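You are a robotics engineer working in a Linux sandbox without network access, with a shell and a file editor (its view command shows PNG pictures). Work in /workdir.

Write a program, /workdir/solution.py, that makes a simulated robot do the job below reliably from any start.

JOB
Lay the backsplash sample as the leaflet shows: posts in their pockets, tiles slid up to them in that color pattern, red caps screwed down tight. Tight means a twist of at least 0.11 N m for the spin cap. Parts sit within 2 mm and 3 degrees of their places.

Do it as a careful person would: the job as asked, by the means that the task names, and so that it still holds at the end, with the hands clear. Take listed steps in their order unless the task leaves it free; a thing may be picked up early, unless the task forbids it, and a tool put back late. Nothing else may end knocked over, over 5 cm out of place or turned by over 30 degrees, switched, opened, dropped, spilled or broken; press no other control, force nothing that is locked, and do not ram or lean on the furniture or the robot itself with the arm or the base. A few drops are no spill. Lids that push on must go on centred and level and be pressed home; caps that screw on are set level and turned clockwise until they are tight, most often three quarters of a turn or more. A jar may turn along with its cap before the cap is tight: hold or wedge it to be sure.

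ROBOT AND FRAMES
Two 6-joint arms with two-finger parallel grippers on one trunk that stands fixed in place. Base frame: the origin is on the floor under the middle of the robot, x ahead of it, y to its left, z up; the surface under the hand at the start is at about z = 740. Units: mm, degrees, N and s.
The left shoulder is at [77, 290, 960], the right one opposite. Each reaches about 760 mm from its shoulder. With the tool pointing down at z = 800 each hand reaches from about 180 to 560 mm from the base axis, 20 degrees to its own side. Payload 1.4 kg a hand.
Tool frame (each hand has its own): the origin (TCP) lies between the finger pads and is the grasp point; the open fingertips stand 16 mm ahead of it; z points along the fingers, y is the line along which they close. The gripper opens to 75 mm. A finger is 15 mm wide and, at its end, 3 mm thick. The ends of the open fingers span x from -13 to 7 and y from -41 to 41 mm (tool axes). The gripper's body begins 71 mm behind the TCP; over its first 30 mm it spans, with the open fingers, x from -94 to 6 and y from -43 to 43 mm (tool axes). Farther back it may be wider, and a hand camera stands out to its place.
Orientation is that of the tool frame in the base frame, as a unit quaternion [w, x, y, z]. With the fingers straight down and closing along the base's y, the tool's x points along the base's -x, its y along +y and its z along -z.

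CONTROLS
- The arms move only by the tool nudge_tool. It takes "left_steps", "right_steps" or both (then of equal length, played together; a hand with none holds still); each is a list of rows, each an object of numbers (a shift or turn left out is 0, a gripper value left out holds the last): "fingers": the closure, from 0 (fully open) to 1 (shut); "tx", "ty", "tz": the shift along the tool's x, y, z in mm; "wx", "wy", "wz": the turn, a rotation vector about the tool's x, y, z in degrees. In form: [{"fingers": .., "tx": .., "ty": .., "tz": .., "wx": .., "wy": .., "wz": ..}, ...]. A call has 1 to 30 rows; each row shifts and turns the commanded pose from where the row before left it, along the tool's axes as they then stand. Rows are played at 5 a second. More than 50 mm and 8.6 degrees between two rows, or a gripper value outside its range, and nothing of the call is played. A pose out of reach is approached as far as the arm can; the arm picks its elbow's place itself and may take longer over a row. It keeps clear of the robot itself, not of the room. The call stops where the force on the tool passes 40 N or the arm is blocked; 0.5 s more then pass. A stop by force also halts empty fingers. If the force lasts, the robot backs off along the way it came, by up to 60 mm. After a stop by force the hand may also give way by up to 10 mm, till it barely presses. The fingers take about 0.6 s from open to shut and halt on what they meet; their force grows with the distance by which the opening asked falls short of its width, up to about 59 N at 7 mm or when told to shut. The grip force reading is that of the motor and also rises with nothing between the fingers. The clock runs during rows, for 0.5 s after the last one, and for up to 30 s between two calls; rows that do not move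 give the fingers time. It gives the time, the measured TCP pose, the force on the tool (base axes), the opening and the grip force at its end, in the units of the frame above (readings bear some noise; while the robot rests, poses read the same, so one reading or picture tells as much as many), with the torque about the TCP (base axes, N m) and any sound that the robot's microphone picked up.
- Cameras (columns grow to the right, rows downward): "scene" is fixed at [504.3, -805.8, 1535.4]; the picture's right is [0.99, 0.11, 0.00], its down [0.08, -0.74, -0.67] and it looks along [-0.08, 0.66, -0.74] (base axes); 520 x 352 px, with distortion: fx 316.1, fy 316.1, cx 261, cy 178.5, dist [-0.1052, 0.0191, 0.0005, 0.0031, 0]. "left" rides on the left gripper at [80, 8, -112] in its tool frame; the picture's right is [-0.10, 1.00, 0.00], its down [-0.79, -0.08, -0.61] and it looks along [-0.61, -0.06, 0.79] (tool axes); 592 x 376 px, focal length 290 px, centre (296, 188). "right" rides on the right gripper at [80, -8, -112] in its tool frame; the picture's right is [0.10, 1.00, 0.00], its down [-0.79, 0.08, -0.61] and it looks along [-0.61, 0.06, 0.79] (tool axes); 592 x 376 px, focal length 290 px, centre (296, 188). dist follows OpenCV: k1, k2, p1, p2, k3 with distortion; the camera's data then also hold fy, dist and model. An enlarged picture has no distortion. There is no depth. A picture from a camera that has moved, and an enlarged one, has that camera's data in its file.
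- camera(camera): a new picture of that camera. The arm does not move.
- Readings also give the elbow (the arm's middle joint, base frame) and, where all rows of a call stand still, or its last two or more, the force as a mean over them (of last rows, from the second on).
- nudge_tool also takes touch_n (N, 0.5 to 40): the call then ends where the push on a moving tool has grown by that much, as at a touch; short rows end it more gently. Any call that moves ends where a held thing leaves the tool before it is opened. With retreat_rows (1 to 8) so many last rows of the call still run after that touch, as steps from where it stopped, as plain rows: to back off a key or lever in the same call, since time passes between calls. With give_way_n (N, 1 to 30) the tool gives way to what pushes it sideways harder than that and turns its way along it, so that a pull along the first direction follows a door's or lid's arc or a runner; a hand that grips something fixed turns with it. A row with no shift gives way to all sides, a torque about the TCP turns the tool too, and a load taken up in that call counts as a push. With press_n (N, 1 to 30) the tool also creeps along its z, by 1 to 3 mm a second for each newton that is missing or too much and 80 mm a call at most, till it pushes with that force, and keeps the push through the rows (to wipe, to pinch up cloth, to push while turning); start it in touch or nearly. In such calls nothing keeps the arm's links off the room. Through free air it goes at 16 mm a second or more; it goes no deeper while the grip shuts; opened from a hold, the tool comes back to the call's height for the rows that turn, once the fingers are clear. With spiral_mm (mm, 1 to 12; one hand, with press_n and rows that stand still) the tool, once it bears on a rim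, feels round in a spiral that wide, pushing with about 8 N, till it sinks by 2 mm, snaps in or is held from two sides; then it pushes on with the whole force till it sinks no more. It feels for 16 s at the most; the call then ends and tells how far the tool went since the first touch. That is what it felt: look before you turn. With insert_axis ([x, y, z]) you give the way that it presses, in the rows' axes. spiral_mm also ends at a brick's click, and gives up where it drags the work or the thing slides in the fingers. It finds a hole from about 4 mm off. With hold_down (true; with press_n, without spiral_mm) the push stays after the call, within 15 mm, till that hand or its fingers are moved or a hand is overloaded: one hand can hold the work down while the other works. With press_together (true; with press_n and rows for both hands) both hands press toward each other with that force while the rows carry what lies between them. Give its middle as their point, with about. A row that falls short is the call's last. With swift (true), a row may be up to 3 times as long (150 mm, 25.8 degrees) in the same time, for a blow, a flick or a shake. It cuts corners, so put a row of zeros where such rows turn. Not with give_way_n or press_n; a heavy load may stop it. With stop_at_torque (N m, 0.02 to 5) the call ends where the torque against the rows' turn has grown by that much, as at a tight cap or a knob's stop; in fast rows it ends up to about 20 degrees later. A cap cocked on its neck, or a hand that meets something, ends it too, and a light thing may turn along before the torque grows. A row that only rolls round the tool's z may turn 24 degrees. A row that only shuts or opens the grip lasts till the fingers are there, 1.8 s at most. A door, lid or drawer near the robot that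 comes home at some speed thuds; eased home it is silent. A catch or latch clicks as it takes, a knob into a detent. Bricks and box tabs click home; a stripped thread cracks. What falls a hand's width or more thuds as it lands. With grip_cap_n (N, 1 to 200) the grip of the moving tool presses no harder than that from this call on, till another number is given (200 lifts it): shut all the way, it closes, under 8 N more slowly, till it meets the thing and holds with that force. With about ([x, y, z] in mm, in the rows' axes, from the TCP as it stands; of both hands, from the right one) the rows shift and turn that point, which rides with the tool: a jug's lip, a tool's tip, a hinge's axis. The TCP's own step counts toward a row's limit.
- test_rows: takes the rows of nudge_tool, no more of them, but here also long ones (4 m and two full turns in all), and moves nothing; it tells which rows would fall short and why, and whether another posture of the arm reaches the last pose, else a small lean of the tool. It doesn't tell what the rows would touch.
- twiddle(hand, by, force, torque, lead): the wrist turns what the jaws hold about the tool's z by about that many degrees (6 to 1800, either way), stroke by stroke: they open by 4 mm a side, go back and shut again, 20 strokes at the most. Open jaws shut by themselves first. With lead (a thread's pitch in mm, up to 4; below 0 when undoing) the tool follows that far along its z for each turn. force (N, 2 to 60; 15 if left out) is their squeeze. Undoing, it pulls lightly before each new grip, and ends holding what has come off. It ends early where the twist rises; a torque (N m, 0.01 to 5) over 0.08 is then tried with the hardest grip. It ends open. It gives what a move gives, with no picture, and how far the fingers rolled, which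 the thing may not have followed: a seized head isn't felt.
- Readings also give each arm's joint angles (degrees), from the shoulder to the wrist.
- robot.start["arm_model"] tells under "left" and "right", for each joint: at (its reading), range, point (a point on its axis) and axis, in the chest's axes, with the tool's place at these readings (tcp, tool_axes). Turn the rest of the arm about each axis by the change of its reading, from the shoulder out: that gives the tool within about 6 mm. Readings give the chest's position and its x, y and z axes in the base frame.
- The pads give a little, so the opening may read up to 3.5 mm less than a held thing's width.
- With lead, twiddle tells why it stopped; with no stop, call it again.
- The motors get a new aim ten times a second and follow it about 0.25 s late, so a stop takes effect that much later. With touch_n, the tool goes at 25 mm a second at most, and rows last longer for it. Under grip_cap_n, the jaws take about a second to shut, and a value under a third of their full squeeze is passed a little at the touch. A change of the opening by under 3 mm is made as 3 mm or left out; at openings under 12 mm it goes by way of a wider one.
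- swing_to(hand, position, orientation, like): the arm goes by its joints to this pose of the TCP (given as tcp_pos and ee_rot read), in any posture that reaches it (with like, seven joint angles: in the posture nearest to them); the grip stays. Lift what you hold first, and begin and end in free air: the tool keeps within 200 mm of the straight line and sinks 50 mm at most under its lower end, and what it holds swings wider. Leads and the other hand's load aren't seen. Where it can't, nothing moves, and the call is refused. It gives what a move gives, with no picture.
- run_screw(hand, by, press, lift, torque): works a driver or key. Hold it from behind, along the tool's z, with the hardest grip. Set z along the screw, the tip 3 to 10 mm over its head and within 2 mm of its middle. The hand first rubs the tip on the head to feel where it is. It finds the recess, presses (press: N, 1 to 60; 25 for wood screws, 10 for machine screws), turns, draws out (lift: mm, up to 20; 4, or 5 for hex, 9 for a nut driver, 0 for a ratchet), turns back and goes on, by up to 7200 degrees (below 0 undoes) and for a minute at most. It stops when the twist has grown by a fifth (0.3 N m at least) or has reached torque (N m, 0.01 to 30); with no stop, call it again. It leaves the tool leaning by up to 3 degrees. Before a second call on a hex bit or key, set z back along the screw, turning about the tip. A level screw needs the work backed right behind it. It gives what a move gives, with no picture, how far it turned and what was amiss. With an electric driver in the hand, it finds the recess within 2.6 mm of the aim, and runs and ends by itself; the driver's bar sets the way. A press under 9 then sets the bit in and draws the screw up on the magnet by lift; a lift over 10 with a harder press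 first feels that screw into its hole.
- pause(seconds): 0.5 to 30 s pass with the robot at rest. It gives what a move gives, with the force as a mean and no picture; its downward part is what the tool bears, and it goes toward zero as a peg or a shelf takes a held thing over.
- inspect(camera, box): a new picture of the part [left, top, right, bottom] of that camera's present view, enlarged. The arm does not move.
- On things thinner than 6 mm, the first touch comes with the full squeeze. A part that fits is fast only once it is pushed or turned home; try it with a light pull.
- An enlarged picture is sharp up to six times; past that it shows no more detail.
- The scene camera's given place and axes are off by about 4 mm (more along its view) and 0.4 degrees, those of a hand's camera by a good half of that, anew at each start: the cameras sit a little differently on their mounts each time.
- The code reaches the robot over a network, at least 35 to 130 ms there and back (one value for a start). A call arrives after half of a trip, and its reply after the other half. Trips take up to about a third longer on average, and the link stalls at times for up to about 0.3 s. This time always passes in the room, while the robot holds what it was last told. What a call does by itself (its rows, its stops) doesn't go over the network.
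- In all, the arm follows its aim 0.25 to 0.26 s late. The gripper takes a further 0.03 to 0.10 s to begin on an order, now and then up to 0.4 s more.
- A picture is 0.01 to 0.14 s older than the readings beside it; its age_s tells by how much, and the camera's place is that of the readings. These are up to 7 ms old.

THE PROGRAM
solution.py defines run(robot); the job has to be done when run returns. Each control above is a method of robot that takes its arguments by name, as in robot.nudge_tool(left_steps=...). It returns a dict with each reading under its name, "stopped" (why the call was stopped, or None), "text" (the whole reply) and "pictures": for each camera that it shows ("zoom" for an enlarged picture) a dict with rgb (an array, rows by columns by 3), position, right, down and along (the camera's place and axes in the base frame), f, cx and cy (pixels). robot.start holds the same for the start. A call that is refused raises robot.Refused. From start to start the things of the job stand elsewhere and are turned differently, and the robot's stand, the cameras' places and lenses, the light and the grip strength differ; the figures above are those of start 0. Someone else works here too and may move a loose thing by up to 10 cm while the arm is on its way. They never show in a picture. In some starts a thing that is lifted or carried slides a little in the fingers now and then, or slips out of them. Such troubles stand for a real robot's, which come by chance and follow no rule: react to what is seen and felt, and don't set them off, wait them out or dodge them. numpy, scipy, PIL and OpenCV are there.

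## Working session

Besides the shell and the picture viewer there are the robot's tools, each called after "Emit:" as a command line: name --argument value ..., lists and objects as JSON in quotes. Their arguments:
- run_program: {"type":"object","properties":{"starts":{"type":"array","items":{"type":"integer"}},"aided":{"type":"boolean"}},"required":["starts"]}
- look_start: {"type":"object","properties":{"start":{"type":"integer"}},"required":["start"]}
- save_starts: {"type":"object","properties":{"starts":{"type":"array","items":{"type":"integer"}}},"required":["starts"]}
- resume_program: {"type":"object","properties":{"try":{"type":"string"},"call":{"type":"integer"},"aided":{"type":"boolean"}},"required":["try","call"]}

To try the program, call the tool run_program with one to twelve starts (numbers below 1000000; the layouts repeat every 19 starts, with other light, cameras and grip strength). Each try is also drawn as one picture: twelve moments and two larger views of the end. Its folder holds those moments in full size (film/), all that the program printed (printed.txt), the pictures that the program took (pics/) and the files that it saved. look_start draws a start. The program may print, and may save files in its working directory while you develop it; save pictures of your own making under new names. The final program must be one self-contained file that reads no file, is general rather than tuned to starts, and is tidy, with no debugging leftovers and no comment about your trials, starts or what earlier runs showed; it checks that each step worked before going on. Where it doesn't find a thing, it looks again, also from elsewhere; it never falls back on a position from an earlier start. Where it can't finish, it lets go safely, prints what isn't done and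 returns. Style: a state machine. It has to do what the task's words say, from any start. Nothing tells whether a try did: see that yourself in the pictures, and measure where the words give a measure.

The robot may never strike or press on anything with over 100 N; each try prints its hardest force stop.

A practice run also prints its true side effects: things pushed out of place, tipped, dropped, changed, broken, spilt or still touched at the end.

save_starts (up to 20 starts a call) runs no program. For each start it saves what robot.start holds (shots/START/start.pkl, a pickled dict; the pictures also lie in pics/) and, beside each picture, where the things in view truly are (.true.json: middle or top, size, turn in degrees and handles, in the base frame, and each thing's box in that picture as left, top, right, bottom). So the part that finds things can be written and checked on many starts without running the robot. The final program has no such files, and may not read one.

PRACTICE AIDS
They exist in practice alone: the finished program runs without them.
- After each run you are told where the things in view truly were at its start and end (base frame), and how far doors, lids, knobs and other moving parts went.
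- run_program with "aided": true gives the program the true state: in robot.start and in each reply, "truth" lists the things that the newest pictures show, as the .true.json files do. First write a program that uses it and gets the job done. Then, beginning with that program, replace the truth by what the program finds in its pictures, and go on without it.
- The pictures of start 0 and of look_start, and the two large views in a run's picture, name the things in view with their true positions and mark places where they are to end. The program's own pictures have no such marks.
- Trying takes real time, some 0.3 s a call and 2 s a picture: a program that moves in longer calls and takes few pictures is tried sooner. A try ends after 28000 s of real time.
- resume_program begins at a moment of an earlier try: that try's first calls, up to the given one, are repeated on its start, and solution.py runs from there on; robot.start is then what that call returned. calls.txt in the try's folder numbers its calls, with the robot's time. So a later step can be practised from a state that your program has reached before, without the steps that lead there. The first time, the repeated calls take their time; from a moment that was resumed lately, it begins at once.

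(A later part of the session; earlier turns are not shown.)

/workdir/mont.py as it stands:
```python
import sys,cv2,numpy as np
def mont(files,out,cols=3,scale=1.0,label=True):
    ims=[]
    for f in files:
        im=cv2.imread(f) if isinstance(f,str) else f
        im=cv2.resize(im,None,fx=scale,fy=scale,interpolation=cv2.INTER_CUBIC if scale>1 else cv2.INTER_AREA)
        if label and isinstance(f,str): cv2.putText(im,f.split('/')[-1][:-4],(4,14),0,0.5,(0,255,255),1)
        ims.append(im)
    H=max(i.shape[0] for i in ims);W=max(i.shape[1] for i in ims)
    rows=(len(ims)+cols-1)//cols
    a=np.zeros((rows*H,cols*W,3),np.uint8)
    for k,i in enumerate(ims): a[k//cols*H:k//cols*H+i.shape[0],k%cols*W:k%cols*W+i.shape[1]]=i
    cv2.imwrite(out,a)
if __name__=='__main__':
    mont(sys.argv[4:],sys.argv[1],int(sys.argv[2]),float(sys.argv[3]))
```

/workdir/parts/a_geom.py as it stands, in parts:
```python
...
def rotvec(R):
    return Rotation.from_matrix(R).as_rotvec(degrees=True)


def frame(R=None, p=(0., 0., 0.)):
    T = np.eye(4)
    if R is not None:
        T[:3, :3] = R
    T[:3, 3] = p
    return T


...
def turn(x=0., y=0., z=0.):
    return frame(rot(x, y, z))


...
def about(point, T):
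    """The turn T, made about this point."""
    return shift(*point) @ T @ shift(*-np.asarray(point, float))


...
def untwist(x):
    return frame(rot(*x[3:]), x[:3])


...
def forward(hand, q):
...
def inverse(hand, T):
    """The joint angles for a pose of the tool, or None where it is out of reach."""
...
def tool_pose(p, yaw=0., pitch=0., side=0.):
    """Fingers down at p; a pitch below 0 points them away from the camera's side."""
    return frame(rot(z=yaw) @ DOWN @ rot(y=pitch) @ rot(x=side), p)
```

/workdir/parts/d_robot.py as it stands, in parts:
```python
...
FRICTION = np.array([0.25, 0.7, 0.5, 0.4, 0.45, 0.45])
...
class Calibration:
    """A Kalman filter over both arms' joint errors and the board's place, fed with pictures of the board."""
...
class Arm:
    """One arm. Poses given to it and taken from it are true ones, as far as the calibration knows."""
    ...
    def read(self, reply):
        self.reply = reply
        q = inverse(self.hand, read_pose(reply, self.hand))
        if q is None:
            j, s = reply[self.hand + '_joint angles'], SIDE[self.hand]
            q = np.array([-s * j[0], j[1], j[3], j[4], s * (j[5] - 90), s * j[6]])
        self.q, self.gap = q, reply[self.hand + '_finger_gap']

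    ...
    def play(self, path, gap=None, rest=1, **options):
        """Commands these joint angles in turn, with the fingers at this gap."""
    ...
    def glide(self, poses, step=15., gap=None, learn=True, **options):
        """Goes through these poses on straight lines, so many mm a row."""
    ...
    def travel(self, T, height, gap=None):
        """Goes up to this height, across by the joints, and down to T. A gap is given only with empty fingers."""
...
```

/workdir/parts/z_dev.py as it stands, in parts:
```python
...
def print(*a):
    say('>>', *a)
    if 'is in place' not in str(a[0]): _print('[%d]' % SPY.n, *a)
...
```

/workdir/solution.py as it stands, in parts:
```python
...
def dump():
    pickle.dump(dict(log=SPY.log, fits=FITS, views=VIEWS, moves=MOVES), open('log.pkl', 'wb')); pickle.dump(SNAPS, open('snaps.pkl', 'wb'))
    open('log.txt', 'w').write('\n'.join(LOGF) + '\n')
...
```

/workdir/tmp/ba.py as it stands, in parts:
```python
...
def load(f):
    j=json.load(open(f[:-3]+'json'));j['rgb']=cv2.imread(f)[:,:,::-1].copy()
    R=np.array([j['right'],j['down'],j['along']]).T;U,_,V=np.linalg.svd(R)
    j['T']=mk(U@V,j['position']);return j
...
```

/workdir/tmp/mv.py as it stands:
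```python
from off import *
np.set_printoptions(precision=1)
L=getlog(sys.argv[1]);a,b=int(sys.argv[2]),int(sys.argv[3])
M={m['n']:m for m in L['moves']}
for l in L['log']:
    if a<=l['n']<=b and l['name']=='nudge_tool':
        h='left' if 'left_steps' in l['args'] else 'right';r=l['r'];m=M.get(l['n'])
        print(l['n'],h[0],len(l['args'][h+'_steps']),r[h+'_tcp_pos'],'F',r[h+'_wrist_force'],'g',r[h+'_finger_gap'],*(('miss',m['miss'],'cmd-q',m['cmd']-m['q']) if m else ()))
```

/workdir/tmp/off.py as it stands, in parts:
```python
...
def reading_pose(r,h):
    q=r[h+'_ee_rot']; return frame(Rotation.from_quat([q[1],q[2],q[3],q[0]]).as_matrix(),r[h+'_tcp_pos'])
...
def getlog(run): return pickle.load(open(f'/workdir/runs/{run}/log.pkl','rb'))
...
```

```bash
cd /workdir/tmp && python3 mv.py 017_start4 56 62; echo; python3 mv.py 017_start4 425 462; echo;  python3 mv.py 017_start4 548 560; echo; python3 mv.py 017_start10 196 202; echo; python3 mv.py 017_start10 418 430; grep -E "^\[(5[0-9]|6[0-9]|16[0-9]|17[0-9]|18[0-5]|39[0-9]|40[0-9]) " ../runs/017_start4/log.txt | cut -c1-230
```

```text
56 l 8 [474.9, 52.2, 810.2] F [1.8, -2.3, 0.5] g 75.0
59 l 20 [267.0, 455.2, 940.9] F [2.1, 1.4, 1.4] g 75.0
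60 r 19 [495.0, -496.3, 836.2] F [-0.3, -0.1, 1.4] g 32.0
62 r 3 [495.0, -496.3, 836.2] F [0.6, -1.3, 0.9] g 32.0

425 r 2 [547.6, -387.2, 768.8] F [-0.6, 0.3, -0.5] g 62.0 miss [ 1.5  0.8  2.4 -0.  -0.1  0.2] cmd-q [-0.2 -0.6 -1.7  0.4  0.1  0.1]
426 r 2 [546.8, -385.8, 769.7] F [-2.7, 0.7, -0.4] g 62.0 miss [ 2.3 -0.6  1.4 -0.1 -0.5 -0. ] cmd-q [ 0.1  1.1 -1.2  0.4  0.1  0.1]
427 r 5 [547.6, -386.1, 769.7] F [-0.8, 0.4, 0.9] g 49.5
428 r 30 [499.6, -201.3, 832.5] F [7.6, 1.8, -1.3] g 49.5
429 r 15 [484.6, -100.8, 797.4] F [-4.3, -2.9, -1.1] g 49.5
432 r 3 [483.9, -97.8, 780.8] F [0.9, 0.1, 0.2] g 49.5 miss [ 1.   1.3  4.6  0.3 -1.   0.5] cmd-q [ 0.3 -0.1  1.6 -1.2  0.2  0.7]
433 r 2 [484.0, -98.1, 779.4] F [3.4, 2.6, -0.9] g 49.5 miss [ 0.8  1.6  6.   0.4 -0.6  0.1] cmd-q [ 0.2 -1.6  1.1 -0.6 -0.2  0.3]
434 r 2 [482.6, -98.5, 782.2] F [2.8, 1.6, -1.7] g 49.5 miss [ 2.2  2.   3.2  0.4 -0.6  0.1] cmd-q [ 0.1 -1.5  0.7 -0.2  0.1  0.1]
435 r 2 [490.8, -93.5, 788.7] F [1.5, -0.7, -1.4] g 49.5 miss [-6.3 -3.  -3.1 -0.6  1.1  0.1] cmd-q [ 0.2 -1.5  0.1 -0.4  0.1  0.1]
436 r 3 [490.8, -93.3, 788.7] F [1.2, -0.3, -3.5] g 49.5
437 r 7 [490.2, -95.4, 835.8] F [-0.5, 0.2, -2.4] g 49.5 miss [ 0.7  2.1  2.   0.2 -0.5  0. ] cmd-q [ 0.1 -1.5 -0.6  0.3 -0.1 -0.1]
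439 r 7 [481.8, -100.2, 799.8] F [0.9, -0.7, -0.5] g 49.5
442 r 3 [480.9, -98.8, 777.6] F [1.3, 0.0, -0.8] g 49.5 miss [ 4.   2.4  7.1  0.2 -0.9 -0.1] cmd-q [ 0.2  0.8 -0.1 -0.  -0.5 -0.3]
443 r 2 [481.3, -97.7, 781.5] F [0.8, 0.1, -2.8] g 49.5 miss [ 3.6  1.3  3.2  0.2 -0.8 -0.2] cmd-q [ 0.1 -1.5 -1.1  0.3 -0.5 -0.3]
444 r 2 [486.9, -95.9, 787.3] F [-1.0, -0.6, -2.2] g 49.5 miss [-2.2 -0.5 -2.5 -0.4  0.3  0.1] cmd-q [ 0.  -1.3 -0.5 -0.  -0.5 -0.2]
445 r 2 [481.5, -98.4, 778.9] F [-2.7, -1.9, 0.5] g 49.5 miss [ 3.4  2.   5.8  0.2 -0.8 -0. ] cmd-q [ 0.2  0.9 -0.4  0.4 -0.5 -0. ]
446 r 3 [480.5, -97.9, 777.5] F [-1.4, -1.4, 0.6] g 49.5
447 r 7 [481.6, -99.2, 838.8] F [-0.6, 0.0, -1.6] g 49.5 miss [-1.2  1.2 -1.3 -0.3  0.3  0.2] cmd-q [ 0.1 -1.1 -1.   0.7 -0.1  0.1]
449 r 6 [484.5, -96.4, 803.3] F [1.4, 1.7, -0.8] g 49.5
452 r 3 [484.9, -96.5, 781.6] F [0.0, 0.3, -0.1] g 49.5 miss [ 1.   1.1  4.   0.2 -0.4  0.1] cmd-q [-0.1  0.5  0.2 -0.2  0.   0.1]
453 r 2 [483.7, -96.4, 782.7] F [0.7, 0.8, -2.7] g 49.5 miss [ 2.2  1.   2.9  0.4 -0.5  0.1] cmd-q [ 0.  -1.7  0.3 -0.2  0.1  0.3]
454 r 2 [485.8, -97.0, 784.1] F [0.6, 1.2, -1.4] g 49.5 miss [ 0.1  1.6  1.5  0.1 -0.3  0.1] cmd-q [-0.2 -1.6  0.5 -0.5  0.   0.2]
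455 r 2 [485.0, -95.9, 784.1] F [1.5, 1.9, -2.3] g 49.5 miss [ 0.9  0.5  1.5  0.2 -0.3  0. ] cmd-q [ 0.1 -1.5  0.4 -0.4  0.   0.1]
458 r 12 [486.0, -92.7, 773.8] F [3.5, 1.4, -2.0] g 49.5 miss [-2.1  4.9 -3.7  0.6  0.5  0.3] cmd-q [ 0.  -0.7  0.  -0.4  1.1  0.2]
459 r 2 [485.8, -93.8, 773.4] F [-1.4, 0.0, -0.6] g 49.5
460 r 2 [485.6, -93.6, 773.4] F [-1.7, -1.6, 0.8] g 59.5
461 r 4 [487.2, -94.3, 806.5] F [-0.6, 0.0, -0.4] g 59.5 miss [-1.7  0.6 -3.  -0.2  0.3  0.2] cmd-q [ 0.  -0.9 -0.7  0.5  0.   0.2]
462 r 6 [488.5, -121.5, 814.2] F [-0.1, 1.1, -0.8] g 75.0

548 r 2 [550.5, -151.9, 793.2] F [-0.2, -0.5, -1.0] g 43.6 miss [-3.8 -1.7  0.3 -0.1  0.5  0. ] cmd-q [ 0.  -1.4  1.6 -0.5  0.1 -0.1]
549 r 5 [548.0, -152.6, 793.5] F [3.5, 0.5, 0.5] g 26.7
550 r 9 [546.3, -153.5, 791.9] F [-3.6, -1.6, 0.9] g 26.7 miss [-0.1  1.4 -2.6  0.2 -0.4  0. ] cmd-q [-0.3 -0.4  1.2 -1.8 -0.1 -0.3]
551 r 9 [547.6, -151.8, 791.3] F [1.2, -0.1, 2.7] g 26.7 miss [-0.3  0.8 -2.7  0.  -0.3 -0.2] cmd-q [-0.3 -0.4  1.3 -1.2 -0.3 -0.4]
552 r 10 [549.3, -150.9, 790.6] F [-2.0, -0.1, 2.2] g 26.7 miss [-0.5 -0.5 -2.7  0.  -0.3 -0.8] cmd-q [-0.2 -0.6  1.6 -1.2 -0.3 -0.9]
553 r 2 [548.7, -149.5, 790.6] F [-4.8, -1.7, 0.9] g 26.7
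554 r 2 [551.3, -148.9, 790.5] F [-5.4, -2.0, -0.4] g 43.6
555 r 25 [549.3, -153.1, 784.4] F [-0.3, 0.3, -1.3] g 43.6 miss [-2.5 -0.5  7.5 -0.  -0.2 -0. ] cmd-q [-0.1 -1.7  1.4  0.1 -0.   0.5]
556 r 2 [547.7, -152.6, 783.5] F [3.4, 0.9, -0.2] g 43.6 miss [-0.9 -1.   8.4  0.  -0.5 -0.2] cmd-q [ 0.1 -2.3  2.1 -0.3 -0.1 -0. ]
557 r 2 [547.8, -153.8, 783.5] F [-0.5, -0.9, -0.4] g 43.6 miss [-0.9  0.2  8.4  0.  -0.5  0.3] cmd-q [-0.1 -2.3  2.  -0.5 -0.3  0. ]
558 r 2 [546.7, -153.1, 783.3] F [4.1, 1.4, -0.2] g 43.6 miss [ 0.2 -0.6  8.5  0.  -0.6 -0.2] cmd-q [ 0.1 -2.2  1.8 -0.3 -0.4  0.4]
559 r 3 [546.6, -153.1, 783.3] F [4.8, 1.7, -0.4] g 43.6
560 r 2 [549.0, -151.7, 784.5] F [-5.0, -2.4, 0.8] g 43.6

197 l 2 [686.8, 183.5, 790.8] F [0.3, -0.6, 0.7] g 0.0 miss [ 1.9 -0.8  1.2 -0.2 -0.7 -0. ] cmd-q [ 0.2  0.6  0.8 -1.2  0.  -0. ]
198 l 2 [687.9, 183.3, 790.1] F [0.3, 0.4, -0.5] g 0.0 miss [ 0.7 -0.6  2.  -0.2 -0.2 -0. ] cmd-q [ 0.  -1.3  0.5 -0.6 -0.1  0. ]
199 l 3 [689.4, 182.3, 782.5] F [-1.3, 0.3, 1.3] g 0.0 miss [-0.9  0.5 -2.   0.1  0.5  0. ] cmd-q [ 0.   1.1 -0.1  0.1 -0.  -0. ]
200 l 2 [687.7, 183.1, 777.2] F [-6.4, 0.7, 0.8] g 0.0 miss [ 1.  -0.4  3.2 -0.1 -0.2  0. ] cmd-q [ 0.   0.7 -0.8  0.5  0.  -0. ]
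201 l 2 [691.8, 181.8, 787.0] F [8.1, -4.1, -1.1] g 0.0 miss [-3.3  0.9 -6.3  0.1  0.5  0. ] cmd-q [ 0.  -1.2  0.6 -0.4  0.  -0. ]
202 l 3 [690.9, 182.1, 785.4] F [5.3, -1.8, -0.7] g 0.0

419 r 3 [592.0, -103.0, 782.3] F [-5.0, -0.5, -1.0] g 49.5 miss [ 3.3  1.3  7.   0.8 -0.2 -0.2] cmd-q [ 0.1  1.7 -3.5  1.8  0.2 -0.4]
420 r 2 [593.2, -105.5, 781.2] F [-2.1, -0.7, -0.7] g 49.5 miss [ 2.1  3.8  8.1  0.7 -0.7  0.3] cmd-q [-0.1  0.9 -1.8  1.   0.7 -0.3]
421 r 2 [592.6, -103.4, 785.9] F [8.4, 2.1, -2.2] g 49.5 miss [ 2.7  1.7  3.5  0.8 -0.6  0. ] cmd-q [ 0.1 -0.8 -1.6  0.5  0.8 -0. ]
422 r 2 [597.9, -104.3, 788.6] F [4.0, 0.3, -0.4] g 49.5 miss [-2.7  2.6  1.1  0.6  0.6  0.2] cmd-q [-0.1  0.2 -1.3  0.4  0.8 -0.1]
425 r 2 [594.1, -102.9, 785.0] F [-6.6, -1.6, -1.3] g 49.5 miss [ 3.1  1.2  4.6  0.8 -0.3 -0.1] cmd-q [ 0.1  1.8 -3.4  1.6  0.9 -0.1]
426 r 2 [594.0, -105.3, 782.0] F [-4.6, -1.4, 0.2] g 49.5 miss [ 3.2  3.5  7.5  0.8 -0.7  0.2] cmd-q [-0.1  1.8 -3.3  1.7  0.8  0. ]
427 r 2 [593.5, -103.2, 782.4] F [-6.6, -1.2, 0.8] g 49.5 miss [ 3.7  1.5  7.2  1.  -1.2 -0.1] cmd-q [ 0.1  0.   0.7 -0.9  0.9 -0.2]
428 r 2 [592.2, -106.1, 780.1] F [6.4, 0.9, -2.0] g 49.5 miss [ 5.   4.3  9.3  0.9 -1.3  0.2] cmd-q [-0.1 -0.7 -1.6  0.3  0.7 -0.1]
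429 r 3 [592.2, -106.2, 779.9] F [5.2, 2.2, -2.1] g 49.5
430 r 7 [584.0, -109.1, 830.4] F [-7.8, -0.8, -0.3] g 49.5 miss [ 4.1  1.4  7.8  0.6 -0.7 -0. ] cmd-q [-0.1  2.3 -5.1  2.6  0.4 -0.1]
[50 62s]  track post [-0. -0.  0. -0.  0. -0.] s1.00 l111
[51 62s]  board [-0.4  0.3 -0.1 -0.1  0.  -0. ] s1.00 l992
[55 70s] CHECK left
[57 73s]  board [ 0.1  0.3  0.2  0.2 -0.1 -0.1] s0.96 l852
[58 73s]  track post [-0.2 -0.5 -0.1 -0.1  0.2  0.1] s0.99 l126
[58 73s]  MEASURE left post [-0.2 -0.5 -0.1 -0.1  0.2  0.1]
[58 73s] >> The left post is in place.
[58 73s] route right post from [ 494.  -485.1  748.4] cost 0.32 right grip [-2.9 -0.8 31. ] pitch 0 
[58 73s] APPROACH left
[61 82s] GRASP right
[61 82s] >> Setback in GRASP: a pose is out of the right arm's reach.
[61 82s] RECOVER right
[64 86s] route right post from [ 500.3 -482.9  746.5] cost 0.32 right grip [-2.9 -0.8 31. ] pitch 0 
[64 86s] APPROACH right
[66 93s] GRASP right
[69 96s]  track post [-0.2  0.4 -0.4  0.9 -0.5  0.1] s1.00 l128
[161 212s] CHECK left
[163 215s]  board [ 0.3 -0.1 -0.3  0.  -0.  -0. ] s0.93 l500
[164 215s]  track green l [ 0.9  0.1 -0.8 -0.6 -0.2 -0.1] s0.99 l324 s0.99 l324 s0.28 l84 s0.17 l63
[164 215s]  MEASURE rear left green long tile [ 0.9  0.1 -0.8 -0.6 -0.2 -0.1]
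[164 215s] >> The rear left green long tile is in place.
[164 215s] route rear right white long tile from [614.6 234.9 752.5] cost 16.57 draw 60
[164 215s] APPROACH left
[166 220s] DRAW_NEARER left
[166 220s]  shove left 0.00 tilt 24.00
[168 224s]  track white l [-1.   1.8 -0.2 -0.3  0.2 -0.2] s1.00 l258
[175 235s] route rear right white long tile from [552.3 248.4 752.3] cost 12.10 left grip [-10.8   0.   17.7] pitch 0 ASIDE
[175 235s] APPROACH left
[177 239s] >> No white long tile is where it was seen.
[177 239s] route rear right white long tile from [595.2 239.  751.6] cost 16.08 draw 45
[177 239s] APPROACH left
[179 243s] DRAW_NEARER left
[179 243s]  shove left 0.00 tilt 16.00
[181 249s]  track white l [ 1.3  1.3  1.4 -0.   0.3  0.2] s1.00 l246
[390 536s]  track white h [-1.   1.3 -1.5 -0.1 -0.6 -0.2] s1.00 l201 s1.00 l201 s0.29 l60 s0.25 l54
[390 536s]  MEASURE front left white half tile [-1.   1.3 -1.5 -0.1 -0.6 -0.2]
[390 536s] >> The front left white half tile is in place.
[390 536s] route front middle green long tile from [ 605.3 -401.4  753.5] cost 4.50 draw 60
[390 536s] APPROACH right
[392 541s] DRAW_NEARER right
[392 541s]  shove right 0.00 tilt 24.00
[394 546s]  track green l [ 0.5 -0.9  2.   0.   0.4  0.1] s1.00 l255
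[402 558s] route front middle green long tile from [ 544.7 -398.7  754.6] cost 0.00 right grip [-10.8   0.   17.7] pitch 0 
[402 558s] APPROACH right
[404 561s] >> No green long tile is where it was seen.
[404 561s] route front middle green long tile from [ 587.9 -398.3  753.3] cost 4.12 draw 45
[404 561s] APPROACH right
[406 565s] DRAW_NEARER right
[406 565s]  shove right 0.00 tilt 16.00
[408 571s]  track green l [-1.8  1.6  0.6  0.  -0.3 -0.3] s0.94 l231
```

```bash
cd /workdir/tmp && grep -h '!!' ../runs/017_start*/log.txt | cut -c1-250; cat > lagv.py <<'E'
from off import *
np.set_printoptions(precision=1)
L=getlog(sys.argv[1]);h=sys.argv[2];a,b,st=map(int,sys.argv[3:6])
sw=[l['n'] for l in L['log'] if l['name']=='swing_to' and l['args']['hand']==h];print('swings',sw)
M=[m for m in L['moves'] if m['hand']==h and a<=m['n']<=b and m['learn']]
for m in M[::st]: print(m['n'],'q',m['q'][1:4],'dq',(m['q']-m['q0'])[:5],'cmd-q',(m['cmd']-m['q'])[:5],'miss',m['miss'][:3])
E
python3 lagv.py 017_start4 right 60 640 4
```

```text
swings [9, 438, 448, 563]
67 q [59.1 55.6 67.4] dq [ 0.1  2.   3.9 -5.5 -0.7] cmd-q [ 0.3  0.6  1.1 -0.9 -0.6] miss [-0.6  0.3 -1.5]
72 q [61.9 56.5 64.6] dq [-0.1  0.1 -0.2 -0.2  0.2] cmd-q [-0.3 -1.   1.  -0.9  0.5] miss [ 0.2 -0.   0.7]
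80 q [57.7 64.  53. ] dq [-0.2  0.  -0.2 -0.2 -0.3] cmd-q [-0.1 -0.  -0.5  0.2 -0.4] miss [-1.3  1.5  0. ]
221 q [62.9 56.1 59.6] dq [-0.2  2.   1.9 -3.9  0. ] cmd-q [-0.3  0.8  0.1  0.   0.1] miss [-0.5  0.2  0.4]
230 q [74.2 30.4 68.9] dq [-0.3 -0.8 -0.3  0.5  0.4] cmd-q [-0.1 -0.7 -1.3  0.3  0.2] miss [ 1.3  1.3 -0.2]
236 q [73.8 32.2 67.3] dq [-0.1 -0.   2.8 -0.9  0. ] cmd-q [ 0.1 -1.3  0.2 -0.4 -0. ] miss [1.1 1.2 4.5]
242 q [73.8 30.6 68.1] dq [ 0.1 -0.1  0.3 -0.2  0.1] cmd-q [ 0.2 -1.4  1.6 -1.2 -0. ] miss [-1.  -0.4 -1.7]
248 q [74.1 30.5 68.6] dq [-0.1 -0.1  1.3 -0.6  0. ] cmd-q [ 0.  -1.1  0.8 -0.9 -0.1] miss [ 0.4  0.4 -1.7]
262 q [64.5 58.5 31.7] dq [ 0.   0.5 -0.2  0.1  0. ] cmd-q [-0.1  0.2  1.1 -1.   0.4] miss [-0.   0.2  1.8]
275 q [42.8 95.4 40.2] dq [-0.3  2.5  1.9 -4.6  0.4] cmd-q [-0.3  0.9  0.  -0.1  0.6] miss [ 0.2  0.7 -0.6]
284 q [54.1 72.  55.1] dq [ 0.1 -0.   0.1 -0.   0. ] cmd-q [ 0.1 -1.2  0.7 -0.6 -0.3] miss [-0.9 -1.2  0.3]
298 q [45.  91.3 42.7] dq [0.1 0.2 0.4 0.1 0. ] cmd-q [-0.2  0.5  0.3 -0.1  0.1] miss [1.7 0.  0.7]
309 q [48.6 84.2 45.6] dq [-0.   1.2  0.8 -2.   0. ] cmd-q [-0.1  1.  -0.1  0.  -0. ] miss [ 0.2  0.2 -0.4]
320 q [48.9 83.7 45.8] dq [-0.1 -0.2  0.2 -0.1 -0. ] cmd-q [-0.4 -1.   1.3 -0.9  0.1] miss [-0.9 -0.3 -0. ]
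331 q [48.8 83.9 46.2] dq [ 0.1  0.5 -0.5  0.6  0.1] cmd-q [ 0.1  0.7 -0.7  0.2 -0.1] miss [2.1 0.1 0.3]
342 q [49.  83.6 45.9] dq [-0.2  1.2  0.6 -1.9 -0. ] cmd-q [-0.2  0.4  0.9 -0.8  0.1] miss [-0.4  0.8  0.2]
355 q [53.8 72.4 49.2] dq [ 0.6  2.5  1.  -3.6 -0.4] cmd-q [ 0.   1.   0.3 -0.7 -0.5] miss [ 0.7 -1.5 -1.2]
364 q [58.2 63.1 45.8] dq [ 0.   0.   0.   0.5 -0. ] cmd-q [-0.2 -1.3  0.7  0.1  0.7] miss [1.8 1.4 3.3]
380 q [52.  77.3 37.4] dq [ 0.4  1.1  0.1 -0.6  0.1] cmd-q [ 0.1  0.   1.2 -1.2  0. ] miss [0.9 1.2 4.1]
384 q [52.4 77.9 35. ] dq [ 0.1 -0.   0.3 -0.4 -0. ] cmd-q [ 0.1 -1.   1.1 -0.9  0.1] miss [-2.2 -2.6 -2.2]
397 q [65.6 56.3 33.3] dq [ 0.1  1.7 -0.2 -1.1 -0.2] cmd-q [-0.2  0.9 -0.9 -0.6  0.2] miss [ 2.3 -0.3  3.3]
409 q [63.  55.7 43.6] dq [-0.3  0.4  1.  -1.1  0.3] cmd-q [-0.4  1.3 -0.4 -0.2  0.5] miss [ 1.8 -0.3  0.6]
413 q [64.9 55.5 42.6] dq [-0.1  0.6 -1.2  0.1  0.1] cmd-q [-0.   0.9 -0.7 -0.   0.1] miss [2.5 0.7 4.4]
423 q [62.7 57.5 59. ] dq [ 0.   2.1  1.9 -3.9  0.1] cmd-q [-0.1  1.3 -0.7 -0.1  0.1] miss [ 4.5 -0.7  3.2]
432 q [59.8 61.3 59.9] dq [ 0.2  1.4  1.1 -2.6  0.5] cmd-q [ 0.3 -0.1  1.6 -1.2  0.2] miss [1.  1.3 4.6]
437 q [55.8 56.1 67.4] dq [-0.2 -2.9 -5.4  8.8  0.1] cmd-q [ 0.1 -1.5 -0.6  0.3 -0.1] miss [0.7 2.1 2. ]
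445 q [57.9 65.4 56.5] dq [ 0.1  0.5  1.1 -0.4 -0. ] cmd-q [ 0.2  0.9 -0.4  0.4 -0.5] miss [3.4 2.  5.8]
454 q [59.2 61.6 59.6] dq [-0.2 -0.1 -0.2 -0.1  0.1] cmd-q [-0.2 -1.6  0.5 -0.5  0. ] miss [0.1 1.6 1.5]
468 q [49.4 79.7 49.1] dq [ 0.  -0.1 -0.  -0.4  0. ] cmd-q [ 0.4 -0.  -0.8 -0.2  0. ] miss [-1.9  1.7 -0.5]
474 q [52.9 67.  58.6] dq [-0.2 -3.  -2.7  5.7  0. ] cmd-q [ 0.  -1.  -0.8  0.6  0. ] miss [-0.7  1.1  0.2]
484 q [ 23.6 127.1  17.3] dq [-0.3  0.1 -0.1 -0.1  0.1] cmd-q [-0.4  0.6  0.  -0.7  0.1] miss [-0.6  1.1 -0.3]
492 q [59.7 51.5 66.5] dq [-0.1  0.2  0.2 -0.7  0. ] cmd-q [-0.   0.6  0.5 -0.3  0. ] miss [-2.5  0.5 -0.9]
507 q [62.2 50.1 66.5] dq [-0.   0.2 -0.1  0.1  0.4] cmd-q [ 0.2  0.5  1.1 -1.   0.2] miss [-0.7 -0.3 -1.6]
517 q [62.5 50.2 66.2] dq [ 0. -0. -0.  0.  0.] cmd-q [ 0.3 -1.1  0.9 -0.6  0.1] miss [-1.1  1.2  0.4]
527 q [62.5 50.2 65.7] dq [ 0.  -0.1  0.1 -0.4 -0.1] cmd-q [ 0.3 -1.   1.  -0.4  0.1] miss [-2.7  0.6 -0.7]
537 q [63.  50.1 65.5] dq [-0.   0.  -0.  -0.1  0.1] cmd-q [ 0.2 -1.4  1.4 -0.5  0. ] miss [-2.7  0.1  1.4]
547 q [63.3 49.7 65.5] dq [-0.1 -0.1  0.2 -0.1  0. ] cmd-q [-0.  -1.6  1.9 -0.8  0.1] miss [-4.1 -0.1  0.3]
557 q [64.1 50.2 64.9] dq [-0.1 -0.   0.  -0.   0. ] cmd-q [-0.1 -2.3  2.  -0.5 -0.3] miss [-0.9  0.2  8.4]
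571 q [62.5 51.5 64.9] dq [ 0.1  0.2 -0.2 -0.1 -0.1] cmd-q [ 0.2  0.7 -0.5 -0.6 -0.3] miss [0.5 0.5 0.2]
587 q [62.7 50.9 64.9] dq [ 0.  -0.1  0.2 -0.3 -0. ] cmd-q [ 0.3 -0.8  1.1 -0.9  0. ] miss [-2.6  0.6 -2.7]
631 q [65.3 45.8 54.5] dq [ 0.1 -0.2  0.2 -0.2 -0. ] cmd-q [ 0.1 -1.2  0.4 -0.6  0. ] miss [1.1 0.5 2.1]
```

```bash
cd /workdir/tmp && cat > lagw.py <<'E'
from off import *
np.set_printoptions(precision=2)
L=getlog(sys.argv[1]);a,b=map(int,sys.argv[2:4]);log={l['n']:l for l in L['log']}
for m in L['moves']:
    if a<=m['n']<=b and m['goal'] is not None:
        s=slice(1,4);print(m['n'],'want',(m['goal']-m['q0'])[s],'lead',(m['cmd']-m['goal'])[s],'moved',(m['q']-m['q0'])[s],'cmd-q',(m['cmd']-m['q'])[s],'J',np.array(log[m['n']]['r'][m['hand']+'_joint angles'])[[1,3,4]],m['q'][s])
E
python3 lagw.py 017_start4 430 456; python3 lagw.py 017_start10 415 430;python3 lagw.py 017_start10 196 202; python3 - <<'E'
import pickle
L=pickle.load(open('/workdir/runs/017_start4/log.pkl','rb'))
for a,b in zip(L['log'],L['log'][1:]):
    if b['name']=='swing_to': print(b['n'],b['r']['t']-a['r']['t'],b['r']['text'][-300:])
E
```

```text
432 want [ 0.07  2.53 -3.71] lead [ 1.24  0.15 -0.07] moved [ 1.39  1.12 -2.6 ] cmd-q [-0.09  1.57 -1.18] J [59.6 61.6 59.7] [59.76 61.33 59.93]
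433 want [-1.32  1.42 -1.12] lead [-0.66  0.7  -0.53] moved [-0.35  1.05 -1.03] cmd-q [-1.63  1.07 -0.62] J [59.5 62.1 59.1] [59.41 62.38 58.9 ]
434 want [-0.97  0.37 -0.09] lead [-1.14  0.88 -0.02] moved [-0.63  0.56  0.08] cmd-q [-1.48  0.7  -0.19] J [58.8 62.9 59. ] [58.78 62.94 58.98]
435 want [-0.34 -0.19 -0.17] lead [-1.31 -1.07 -0.58] moved [-0.14 -1.4  -0.38] cmd-q [-1.5   0.14 -0.37] J [58.5 61.7 58.5] [58.63 61.54 58.6 ]
437 want [-3.15 -5.44  8.6 ] lead [-1.31 -0.54  0.53] moved [-2.91 -5.41  8.81] cmd-q [-1.55 -0.57  0.32] J [55.7 56.1 67.4] [55.75 56.07 67.44]
442 want [ 0.02  3.45 -5.58] lead [ 1.24  0.79 -0.47] moved [ 0.43  4.38 -6.03] cmd-q [ 0.83 -0.14 -0.03] J [58.  65.5 56.5] [57.95 65.6  56.43]
443 want [-0.41 -0.93  0.45] lead [-1.43 -0.55  0.42] moved [-0.29 -0.38  0.53] cmd-q [-1.55 -1.1   0.34] J [57.6 65.4 56.8] [57.66 65.22 56.95]
444 want [-0.12 -0.55 -0.08] lead [-1.43 -0.83  0.07] moved [-0.29 -0.91 -0.  ] cmd-q [-1.26 -0.47 -0.01] J [57.3 64.5 56.8] [57.37 64.31 56.95]
445 want [ 0.16  0.36 -0.08] lead [1.24 0.4  0.07] moved [ 0.5   1.11 -0.42] cmd-q [ 0.9  -0.36  0.41] J [57.9 65.3 56.6] [57.88 65.42 56.53]
447 want [-4.35 -5.85 10.23] lead [-1.43 -0.65  0.38] moved [-4.72 -5.51  9.89] cmd-q [-1.06 -0.99  0.72] J [53.4 59.8 66.6] [53.4  59.79 66.56]
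452 want [ 1.46  1.32 -3.09] lead [ 1.07  0.2  -0.25] moved [ 1.99  1.28 -3.13] cmd-q [ 0.53  0.24 -0.21] J [59.5 61.7 59.3] [59.42 61.8  59.26]
453 want [-0.54  0.04  0.04] lead [-1.24  0.22  0.16] moved [-0.1  -0.04  0.36] cmd-q [-1.68  0.3  -0.16] J [59.4 61.7 59.7] [59.32 61.76 59.62]
454 want [-0.44  0.09 -0.33] lead [-1.24  0.22 -0.23] moved [-0.12 -0.16 -0.07] cmd-q [-1.57  0.46 -0.48] J [59.2 61.7 59.4] [59.2  61.61 59.55]
455 want [-0.32  0.24 -0.25] lead [-1.24  0.22 -0.23] moved [-0.04  0.09 -0.03] cmd-q [-1.52  0.37 -0.45] J [59.1 61.7 59.5] [59.16 61.69 59.52]
419 want [ 5.3  -8.54  3.91] lead [ 1.04 -0.93  0.31] moved [ 4.67 -5.97  2.38] cmd-q [ 1.66 -3.51  1.84] J [74.7 35.3 63.6] [74.77 35.2  63.56]
420 want [ 0.62 -2.57  1.53] lead [ 1.35 -1.09  0.66] moved [ 1.06 -1.89  1.23] cmd-q [ 0.91 -1.77  0.95] J [75.6 33.7 64.6] [75.84 33.31 64.79]
421 want [-0.44 -0.68  0.3 ] lead [-0.76 -1.17  0.81] moved [-0.42 -0.25  0.56] cmd-q [-0.78 -1.6   0.54] J [75.3 33.4 65.1] [75.42 33.06 65.36]
422 want [-0.02 -0.43 -0.26] lead [ 0.18 -1.17 -0.18] moved [-0.05 -0.33 -0.83] cmd-q [ 0.21 -1.27  0.39] J [75.3 33.  64.4] [75.36 32.73 64.52]
425 want [ 1.88 -3.9   2.73] lead [ 1.13 -1.21  0.67] moved [ 1.18 -1.73  1.77] cmd-q [ 1.84 -3.38  1.63] J [76.6 31.  66.3] [76.54 31.   66.29]
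426 want [ 0.7  -2.17  0.96] lead [ 1.44 -1.23  0.84] moved [ 0.36 -0.06  0.05] cmd-q [ 1.79 -3.33  1.75] J [77.  30.7 66.5] [76.9  30.93 66.34]
427 want [ 0.35 -2.1   0.91] lead [ 1.6  -1.23  0.84] moved [ 1.9  -4.02  2.63] cmd-q [ 0.04  0.69 -0.88] J [78.4 27.7 68.5] [78.8  26.91 68.97]
428 want [-1.56  1.92 -1.72] lead [-0.77  0.27 -0.09] moved [-1.59  3.77 -2.1 ] cmd-q [-0.74 -1.58  0.29] J [77.5 30.1 67.2] [77.21 30.68 66.87]
430 want [-3.51 -6.26  9.74] lead [ 0.82 -0.62  0.42] moved [-4.94 -1.8   7.53] cmd-q [ 2.25 -5.07  2.62] J [72.4 28.8 74.4] [72.48 28.53 74.62]
197 want [ 0.21  2.44 -2.73] lead [ 0.8   0.23 -0.14] moved [ 0.45  1.91 -1.68] cmd-q [ 0.57  0.77 -1.18] J [69.7 48.7 27.5] [69.72 48.61 27.57]
198 want [-0.23  0.54 -1.05] lead [-1.14  0.5  -0.57] moved [-0.03  0.51 -0.99] cmd-q [-1.35  0.52 -0.63] J [69.6 49.3 26.4] [69.69 49.12 26.58]
199 want [ 1.01  0.31 -1.56] lead [ 0.69  0.51 -0.6 ] moved [ 0.61  0.92 -2.27] cmd-q [ 1.09 -0.09  0.11] J [70.3 50.1 24.3] [70.29 50.04 24.31]
200 want [ 0.4  -0.6   0.71] lead [ 0.89 -0.51  0.24] moved [ 0.58 -0.3   0.43] cmd-q [ 0.71 -0.81  0.52] J [70.8 49.8 24.7] [70.88 49.74 24.74]
201 want [-0.18 -0.3   0.29] lead [-1.14 -0.66  0.38] moved [-0.16 -1.61  1.06] cmd-q [-1.16  0.65 -0.4 ] J [70.7 48.3 25.7] [70.72 48.13 25.8 ]
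9 0.8000000000000007 e: [-0.8, 0.4, -0.6]
right_moment: [-0.02, 0.0, -0.01]
right_finger_gap: 75.0
right_finger_force: 0.0
right_joint angles: [-31.8, 5.3, 0.0, 104.2, 70.5, 90.4, -31.7]
right_elbow: [97.9, -323.0, 1223.2]
chest position: [0.0, -0.0, 959.9]
chest axes: [[1.0, 0.0, 0.0], [0.0, 1.0, 0.0], [0.0, 0.0, 1.0]]
438 0.8999999999999773 [-0.3, -0.3, -0.8]
right_moment: [-0.05, -0.01, 0.01]
right_finger_gap: 49.5
right_finger_force: 32.8
right_joint angles: [31.7, 55.8, 0.0, 56.2, 67.3, 93.8, -66.6]
right_elbow: [263.0, -175.0, 1108.0]
chest position: [0.0, -0.0, 959.9]
chest axes: [[1.0, 0.0, 0.0], [0.0, 1.0, 0.0], [0.0, 0.0, 1.0]]
448 0.7999999999999545  [-1.1, -0.6, -1.1]
right_moment: [0.0, -0.04, -0.05]
right_finger_gap: 49.5
right_finger_force: 33.2
right_joint angles: [31.8, 53.5, 0.0, 59.8, 66.6, 93.9, -66.4]
right_elbow: [257.0, -178.1, 1117.0]
chest position: [0.0, -0.0, 959.9]
chest axes: [[1.0, 0.0, 0.0], [0.0, 1.0, 0.0], [0.0, 0.0, 1.0]]
563 0.8999999999999773 orce: [1.2, 1.5, 1.3]
right_moment: [-0.01, 0.04, 0.0]
right_finger_gap: 53.6
right_finger_force: 0.0
right_joint angles: [18.4, 64.1, 0.0, 39.2, 75.6, 80.7, -90.6]
right_elbow: [304.0, -219.0, 1075.1]
chest position: [0.0, -0.0, 959.9]
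chest axes: [[1.0, 0.0, 0.0], [0.0, 1.0, 0.0], [0.0, 0.0, 1.0]]
```

```bash
cd /workdir && sed -n '555,558p' runs/017_start4/calls.txt | cut -c1-700; ls runs/017_start4 | grep -v "^v" ; cd tmp; python3 - <<'E'
from off import *
np.set_printoptions(precision=2)
for run,a,b in(('017_start4',500,600),('017_start4',640,722),('015_start6',380,450)):
  L=getlog(run);print(run,[l['n'] for l in L['log'] if l['name']=='swing_to'])
  for m in L['moves']:
    if a<=m['n']<=b and abs(m['q']-m['q0'])[5]>100:
        d=m['cmd']-m['q'];Tc,Tq=forward(m['hand'],m['cmd']),forward(m['hand'],m['q']);print(m['n'],m['hand'][0],d,'cart',Tc[:3,3]-Tq[:3,3],m['q'][2].round())
E
```

```text
555 807.2 s nudge_tool
556 808.2 s nudge_tool
557 809.3 s nudge_tool
558 810.3 s nudge_tool
calls.txt
film
film.png
log.pkl
log.txt
pics
printed.txt
snaps.pkl
solution.py
017_start4 [1, 9, 438, 448, 563]
515 r [ 0.06 -0.55  0.42  0.12  0.15  0.33] cart [-1.07  0.69  2.73] 50.0
525 r [ 0.08 -0.5   0.5   0.37  0.15  0.26] cart [-2.67  0.35  1.95] 50.0
535 r [ 0.02 -0.83  0.8  -0.04  0.08  0.42] cart [-1.19  0.01  3.55] 50.0
545 r [-0.02 -0.85  1.17  0.05  0.09  0.82] cart [-2.84 -0.84  2.06] 50.0
555 r [-0.1  -1.66  1.39  0.13 -0.01  0.46] cart [-1.92 -1.59  7.98] 50.0
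584 r [0.1  0.12 0.2  0.27 0.02 0.66] cart [-2.2   0.29 -1.94] 52.0
017_start4 [1, 9, 438, 448, 563]
644 r [-0.34  0.88 -0.98  0.72  0.57  0.56] cart [ 0.57 -1.74 -3.38] 47.0
651 r [-0.25  0.91 -1.01  0.85  0.3   0.53] cart [ 0.03 -1.95 -3.76] 47.0
659 r [-0.32  1.26 -1.79  1.56  0.75  0.8 ] cart [-0.27 -1.51 -3.34] 48.0
666 r [-0.25  1.09 -1.48  1.3   0.29  0.51] cart [-0.05 -2.07 -3.32] 47.0
673 r [-0.4   0.36 -0.18  0.32  0.39  0.5 ] cart [ 0.56 -3.05 -2.41] 46.0
682 r [-0.39  1.12 -1.62  1.39  0.59  0.62] cart [ 0.49 -2.35 -2.83] 48.0
695 r [-0.24  0.7  -0.88  1.05  0.31  0.55] cart [-0.71 -2.28 -2.58] 47.0
710 r [-0.4   0.17  0.15  0.37  0.34  0.7 ] cart [-0.36 -3.8  -2.43] 46.0
015_start6 [1, 9]
394 l [ 0.23 -0.94  0.36 -0.16  0.1   0.29] cart [2.21 1.03 5.  ] 91.0
403 l [ 0.33 -1.04  0.17  0.13  0.1   0.25] cart [2.88 1.51 6.41] 92.0
411 l [ 0.16 -1.1   0.39 -0.04  0.11  0.48] cart [1.87 0.61 6.02] 91.0
419 l [ 0.36 -1.3   0.67 -0.26  0.16  0.33] cart [2.49 2.11 6.26] 91.0
429 l [ 0.38 -1.24  0.58 -0.05  0.04  0.18] cart [1.93 2.17 6.37] 91.0
447 l [ 0.28 -1.03  0.04  0.45 -0.02  0.43] cart [2.25 1.02 6.97] 92.0
```

```bash
cd /workdir/tmp && cat > drift.py <<'E'
from off import *
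np.set_printoptions(precision=2)
def jac(hand,q):
    T=forward(hand,q);return np.array([np.r_[(M[:3,3]-T[:3,3])/1000,np.radians(rotvec(M[:3,:3]@T[:3,:3].T))] for M in [forward(hand,q+0.01*e) for e in np.eye(6)]]).T/np.radians(.01)
def series(run,h):
    L=getlog(run);aim=None;out=[]
    for l in L['log']:
        r=l['r']
        if l['name']=='swing_to' and l['args']['hand']==h:
            w,x,y,z=l['args']['orientation'];aim=frame(Rotation.from_quat([x,y,z,w]).as_matrix(),l['args']['position']);out.append((l['n'],None))
        elif l['name']=='nudge_tool' and h+'_steps' in l['args'] and aim is not None:
            for row in l['args'][h+'_steps']: aim=aim@untwist(np.array([row.get(k,0) for k in('tx','ty','tz','wx','wy','wz')],float))
            q=inverse(h,reading_pose(r,h));c=inverse(h,aim)
            if q is None or c is None: continue
            tau=jac(h,q).T@np.r_[r[h+'_wrist_force'],r[h+'_moment']]
            out.append((l['n'],q,c,tau,len(l['args'][h+'_steps'])))
    return out
if __name__=='__main__':
  for run,h in(('015_start6','left'),('015_start6','right'),('017_start4','right'),('017_start10','right')):
    S=[s for s in series(run,h) if s[1] is not None][:60];D=np.array([np.radians(s[2]-s[1]) for s in S]);Tq=np.array([s[3] for s in S])
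    print(run,h,[ (np.polyfit(D[:,j],Tq[:,j],1).round(2).tolist(),np.corrcoef(D[:,j],Tq[:,j])[0,1].round(2).item()) for j in range(6)])
E
python3 drift.py
```

```text
015_start6 left [([-22.44, -0.04], -0.35), ([-16.18, 0.05], -0.35), ([-29.45, 0.1], -0.43), ([14.17, 0.06], 0.19), ([-3.95, -0.03], -0.25), ([-1.92, 0.0], -0.07)]
015_start6 right [([-45.03, -0.11], -0.77), ([-13.92, 0.0], -0.32), ([-46.53, -0.04], -0.63), ([-2.77, 0.09], -0.06), ([-4.73, -0.05], -0.27), ([-5.91, 0.02], -0.56)]
017_start4 right [([-15.71, -0.08], -0.14), ([-6.33, 0.01], -0.14), ([-15.57, 0.03], -0.29), ([13.77, -0.04], 0.21), ([-5.53, -0.02], -0.34), ([-4.36, -0.03], -0.15)]
017_start10 right [([-15.43, -0.02], -0.17), ([3.56, 0.08], 0.08), ([-57.78, -0.11], -0.63), ([47.0, 0.05], 0.62), ([-1.74, -0.0], -0.1), ([-1.91, 0.03], -0.07)]
```

```bash
cd /workdir && cat > exp/fine.py <<'E'
import pickle
def swing(arm,T):
    x,y,z,w=Rotation.from_matrix(T[:3,:3]).as_quat().tolist()
    arm.read(arm.robot.swing_to(hand=arm.hand,position=T[:3,3].tolist(),orientation=[w,x,y,z],like=list(arm.reply[arm.hand+'_joint angles'])));arm.aim=T
def run(robot):
    cal=Calibration();cal.state[:]=0;out=[];rng=np.random.default_rng(1);arm=Arm(robot,'right',cal);h='right'
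    def rec(tag,q0,c): out.append(dict(tag=tag,q0=q0,c=c,q=arm.q,J=arm.reply[h+'_joint angles'],F=arm.reply[h+'_wrist_force'],M=arm.reply[h+'_moment'],t=arm.reply['t'],short='out of reach' in arm.reply['text']))
    for name,T in(('mid',tool_pose((500,-280,850),0)),('far',tool_pose((600,-250,850),0,-10))):
        arm.travel(T,850);g=inverse(h,T);print(name,g)
        for mode in('nudge','swing','slow'):
            swing(arm,T)
            for k in range(24):
                s=np.where(abs(g-arm.q)>0.6,np.sign(g-arm.q),rng.choice([-1,1],6));q0=arm.q
                c=q0+s*(FRICTION*1.4+rng.uniform(.1,.7,6))
                if mode=='nudge': arm.play([c])
                elif mode=='swing': swing(arm,forward(h,c))
                else:
                    a=inverse(h,arm.aim);arm.play([a+(c-a)*u for u in(.25,.5,.75,1)],rest=3)
                rec((name,mode),q0,c)
    T=tool_pose((545,-150,850),0,-10);arm.travel(T,850);g=inverse(h,T)
    def probe(tag):
        for s in(1,-1):
            v=s*np.array([1,1,1,-1,1,1.]);arm.play([g-3*v],rest=2);q0=arm.q;arm.play([g-v,g+v*.5,g+v],rest=2);rec(tag+(s,),q0,g+v)
    swing(arm,T);probe(('drift',0))
    arc=lambda a,b:[about(T[:3,3],turn(z=y))@T for y in np.linspace(a,b,int(abs(a-b)/7.5)+1)[1:]]
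    for k in range(4):
        arm.glide(arc(0,75),24,learn=False)
        for a in(75,25,-25): arm.glide(arc(a,a-50),24,learn=False)
        arm.glide(arc(-75,0),24,learn=False);probe(('drift',k+1))
    swing(arm,T);probe(('drift',9))
    pickle.dump(out,open('fine.pkl','wb'))
E
cat parts/a_geom.py parts/b_shapes.py parts/c_vision.py parts/d_robot.py exp/fine.py > solution.py
```

```text
(no output)
```

Emit:
run_program --starts '[4,10]'

```text
start 4: the program crashed; ended at 100 s after 77 calls; force stops 0; side effects: none; picture: runs/018_start4/film.png
truly, at the start (base frame, mm): tile backer board middle [534.0, -80.0, 749.0], turned -80.0 degrees; green long tile middle [610.0, -395.0, 758.0], turned -90.0 degrees; white long tile middle [610.0, 242.0, 758.0], turned -99.0 degrees; green long tile middle [531.0, 255.0, 758.0], turned -99.0 degrees; white half tile middle [530.0, -395.0, 758.0], turned -90.0 degrees; blue half tile middle [450.0, -395.0, 758.0], turned -90.0 degrees; leveling post middle [402.0, 180.0, 762.0], turned 149.0 degrees; leveling post middle [501.0, -491.0, 762.0], turned 49.0 degrees; spin cap middle [334.0, 198.0, 759.0], turned -14.0 degrees; spin cap middle [333.0, -479.0, 758.0], turned 137.0 degrees; left tile board middle [496.0, 261.0, 747.0], turned -99.0 degrees; right tile board middle [495.0, -395.0, 747.0], turned -90.0 degrees
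truly, at the end (base frame, mm): tile backer board middle [534.0, -80.0, 749.0], turned -80.0 degrees; green long tile middle [610.0, -395.0, 758.0], turned -90.0 degrees; white long tile middle [610.0, 242.0, 758.0], turned -99.0 degrees; green long tile middle [531.0, 255.0, 758.0], turned -99.0 degrees; white half tile middle [530.0, -395.0, 758.0], turned -90.0 degrees; blue half tile middle [450.0, -395.0, 758.0], turned -90.0 degrees; leveling post middle [402.0, 180.0, 762.0], turned 149.0 degrees; leveling post middle [501.0, -491.0, 762.0], turned 49.0 degrees; spin cap middle [334.0, 198.0, 759.0], turned -14.0 degrees; right tile board middle [495.0, -395.0, 747.0], turned -90.0 degrees; left tile board middle [496.0, 261.0, 747.0], turned -99.0 degrees; tile leaflet middle [890.0, -140.0, 873.0], turned -101.0 degrees
mid [ 2.36624799 53.94228145 55.52717232 70.53054623 -0.         -2.36624799]
Traceback (most recent call last):
  File "solution.py", line 847, in run
    arm.travel(T,850);g=inverse(h,T);print(name,g)
    ~~~~~~~~~~^^^^^^^
  File "solution.py", line 791, in travel
    before, q = q, self.needed(pose)
                   ~~~~~~~~~~~^^^^^^
  File "solution.py", line 693, in needed
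    raise Setback(f'a pose is out of the {self.hand} arm\'s reach')
<run_path>.Setback: a pose is out of the right arm's reach

start 10: the program crashed; ended at 100 s after 77 calls; force stops 0; side effects: none; picture: runs/018_start10/film.png
truly, at the start (base frame, mm): tile backer board middle [545.0, -120.0, 749.0], turned 91.0 degrees; green long tile middle [600.0, -473.0, 758.0], turned -98.0 degrees; white long tile middle [653.0, 188.0, 758.0], turned -92.0 degrees; green long tile middle [573.0, 191.0, 758.0], turned -92.0 degrees; white half tile middle [521.0, -462.0, 758.0], turned -98.0 degrees; blue half tile middle [441.0, -452.0, 758.0], turned -98.0 degrees; leveling post middle [442.0, 277.0, 764.0], turned 15.0 degrees; leveling post middle [354.0, -421.0, 764.0], turned 127.0 degrees; spin cap middle [506.0, 271.0, 760.0], turned 156.0 degrees; spin cap middle [457.0, -537.0, 760.0], turned -176.0 degrees; right tile board middle [486.0, -458.0, 747.0], turned -98.0 degrees; left tile board middle [538.0, 193.0, 747.0], turned -92.0 degrees
truly, at the end (base frame, mm): tile backer board middle [545.0, -120.0, 749.0], turned 91.0 degrees; green long tile middle [600.0, -473.0, 758.0], turned -98.0 degrees; white long tile middle [653.0, 188.0, 758.0], turned -92.0 degrees; green long tile middle [573.0, 191.0, 758.0], turned -92.0 degrees; white half tile middle [521.0, -462.0, 758.0], turned -98.0 degrees; blue half tile middle [441.0, -452.0, 758.0], turned -98.0 degrees; leveling post middle [442.0, 277.0, 764.0], turned 15.0 degrees; leveling post middle [354.0, -421.0, 764.0], turned 127.0 degrees; spin cap middle [506.0, 271.0, 760.0], turned 156.0 degrees; spin cap middle [457.0, -537.0, 760.0], turned -176.0 degrees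; right tile board middle [486.0, -458.0, 747.0], turned -98.0 degrees; tile leaflet middle [892.0, -166.0, 873.0], turned -102.0 degrees; left tile board middle [538.0, 193.0, 747.0], turned -92.0 degrees
mid [ 2.36624799 53.94228145 55.52717232 70.53054623 -0.         -2.36624799]
Traceback (most recent call last):
  File "solution.py", line 847, in run
    arm.travel(T,850);g=inverse(h,T);print(name,g)
    ~~~~~~~~~~^^^^^^^
  File "solution.py", line 791, in travel
    before, q = q, self.needed(pose)
                   ~~~~~~~~~~~^^^^^^
  File "solution.py", line 693, in needed
    raise Setback(f'a pose is out of the {self.hand} arm\'s reach')
<run_path>.Setback: a pose is out of the right arm's reach
```

```bash
cd /workdir && python3 - <<'E'
exec(open('parts/a_geom.py').read())
for x in (560,570,580,590): print(x,inverse('right',tool_pose((x,-250,850),0,-10)))
print(inverse('right',tool_pose((545,-150,850),0,-10)))
E
sed -i 's/tool_pose((600,-250,850),0,-10)/tool_pose((575,-250,850),0,-10)/; s/tool_pose((545,-150,850),0,-10)/tool_pose((520,-150,850),0,-10)/' exp/fine.py; cat parts/a_geom.py parts/b_shapes.py parts/c_vision.py parts/d_robot.py exp/fine.py > solution.py
```

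```text
560 [ 5.55116754 61.48852604 40.39028765 68.16714411 -0.96248801 -5.46734774]
570 [ 5.44596339 67.58227528 28.51862762 73.94333052 -0.94430105 -5.36371319]
580 None
590 None
[ 16.71648654  64.19948057  35.13256987  71.08254296  -2.86297147
 -16.47639367]
```

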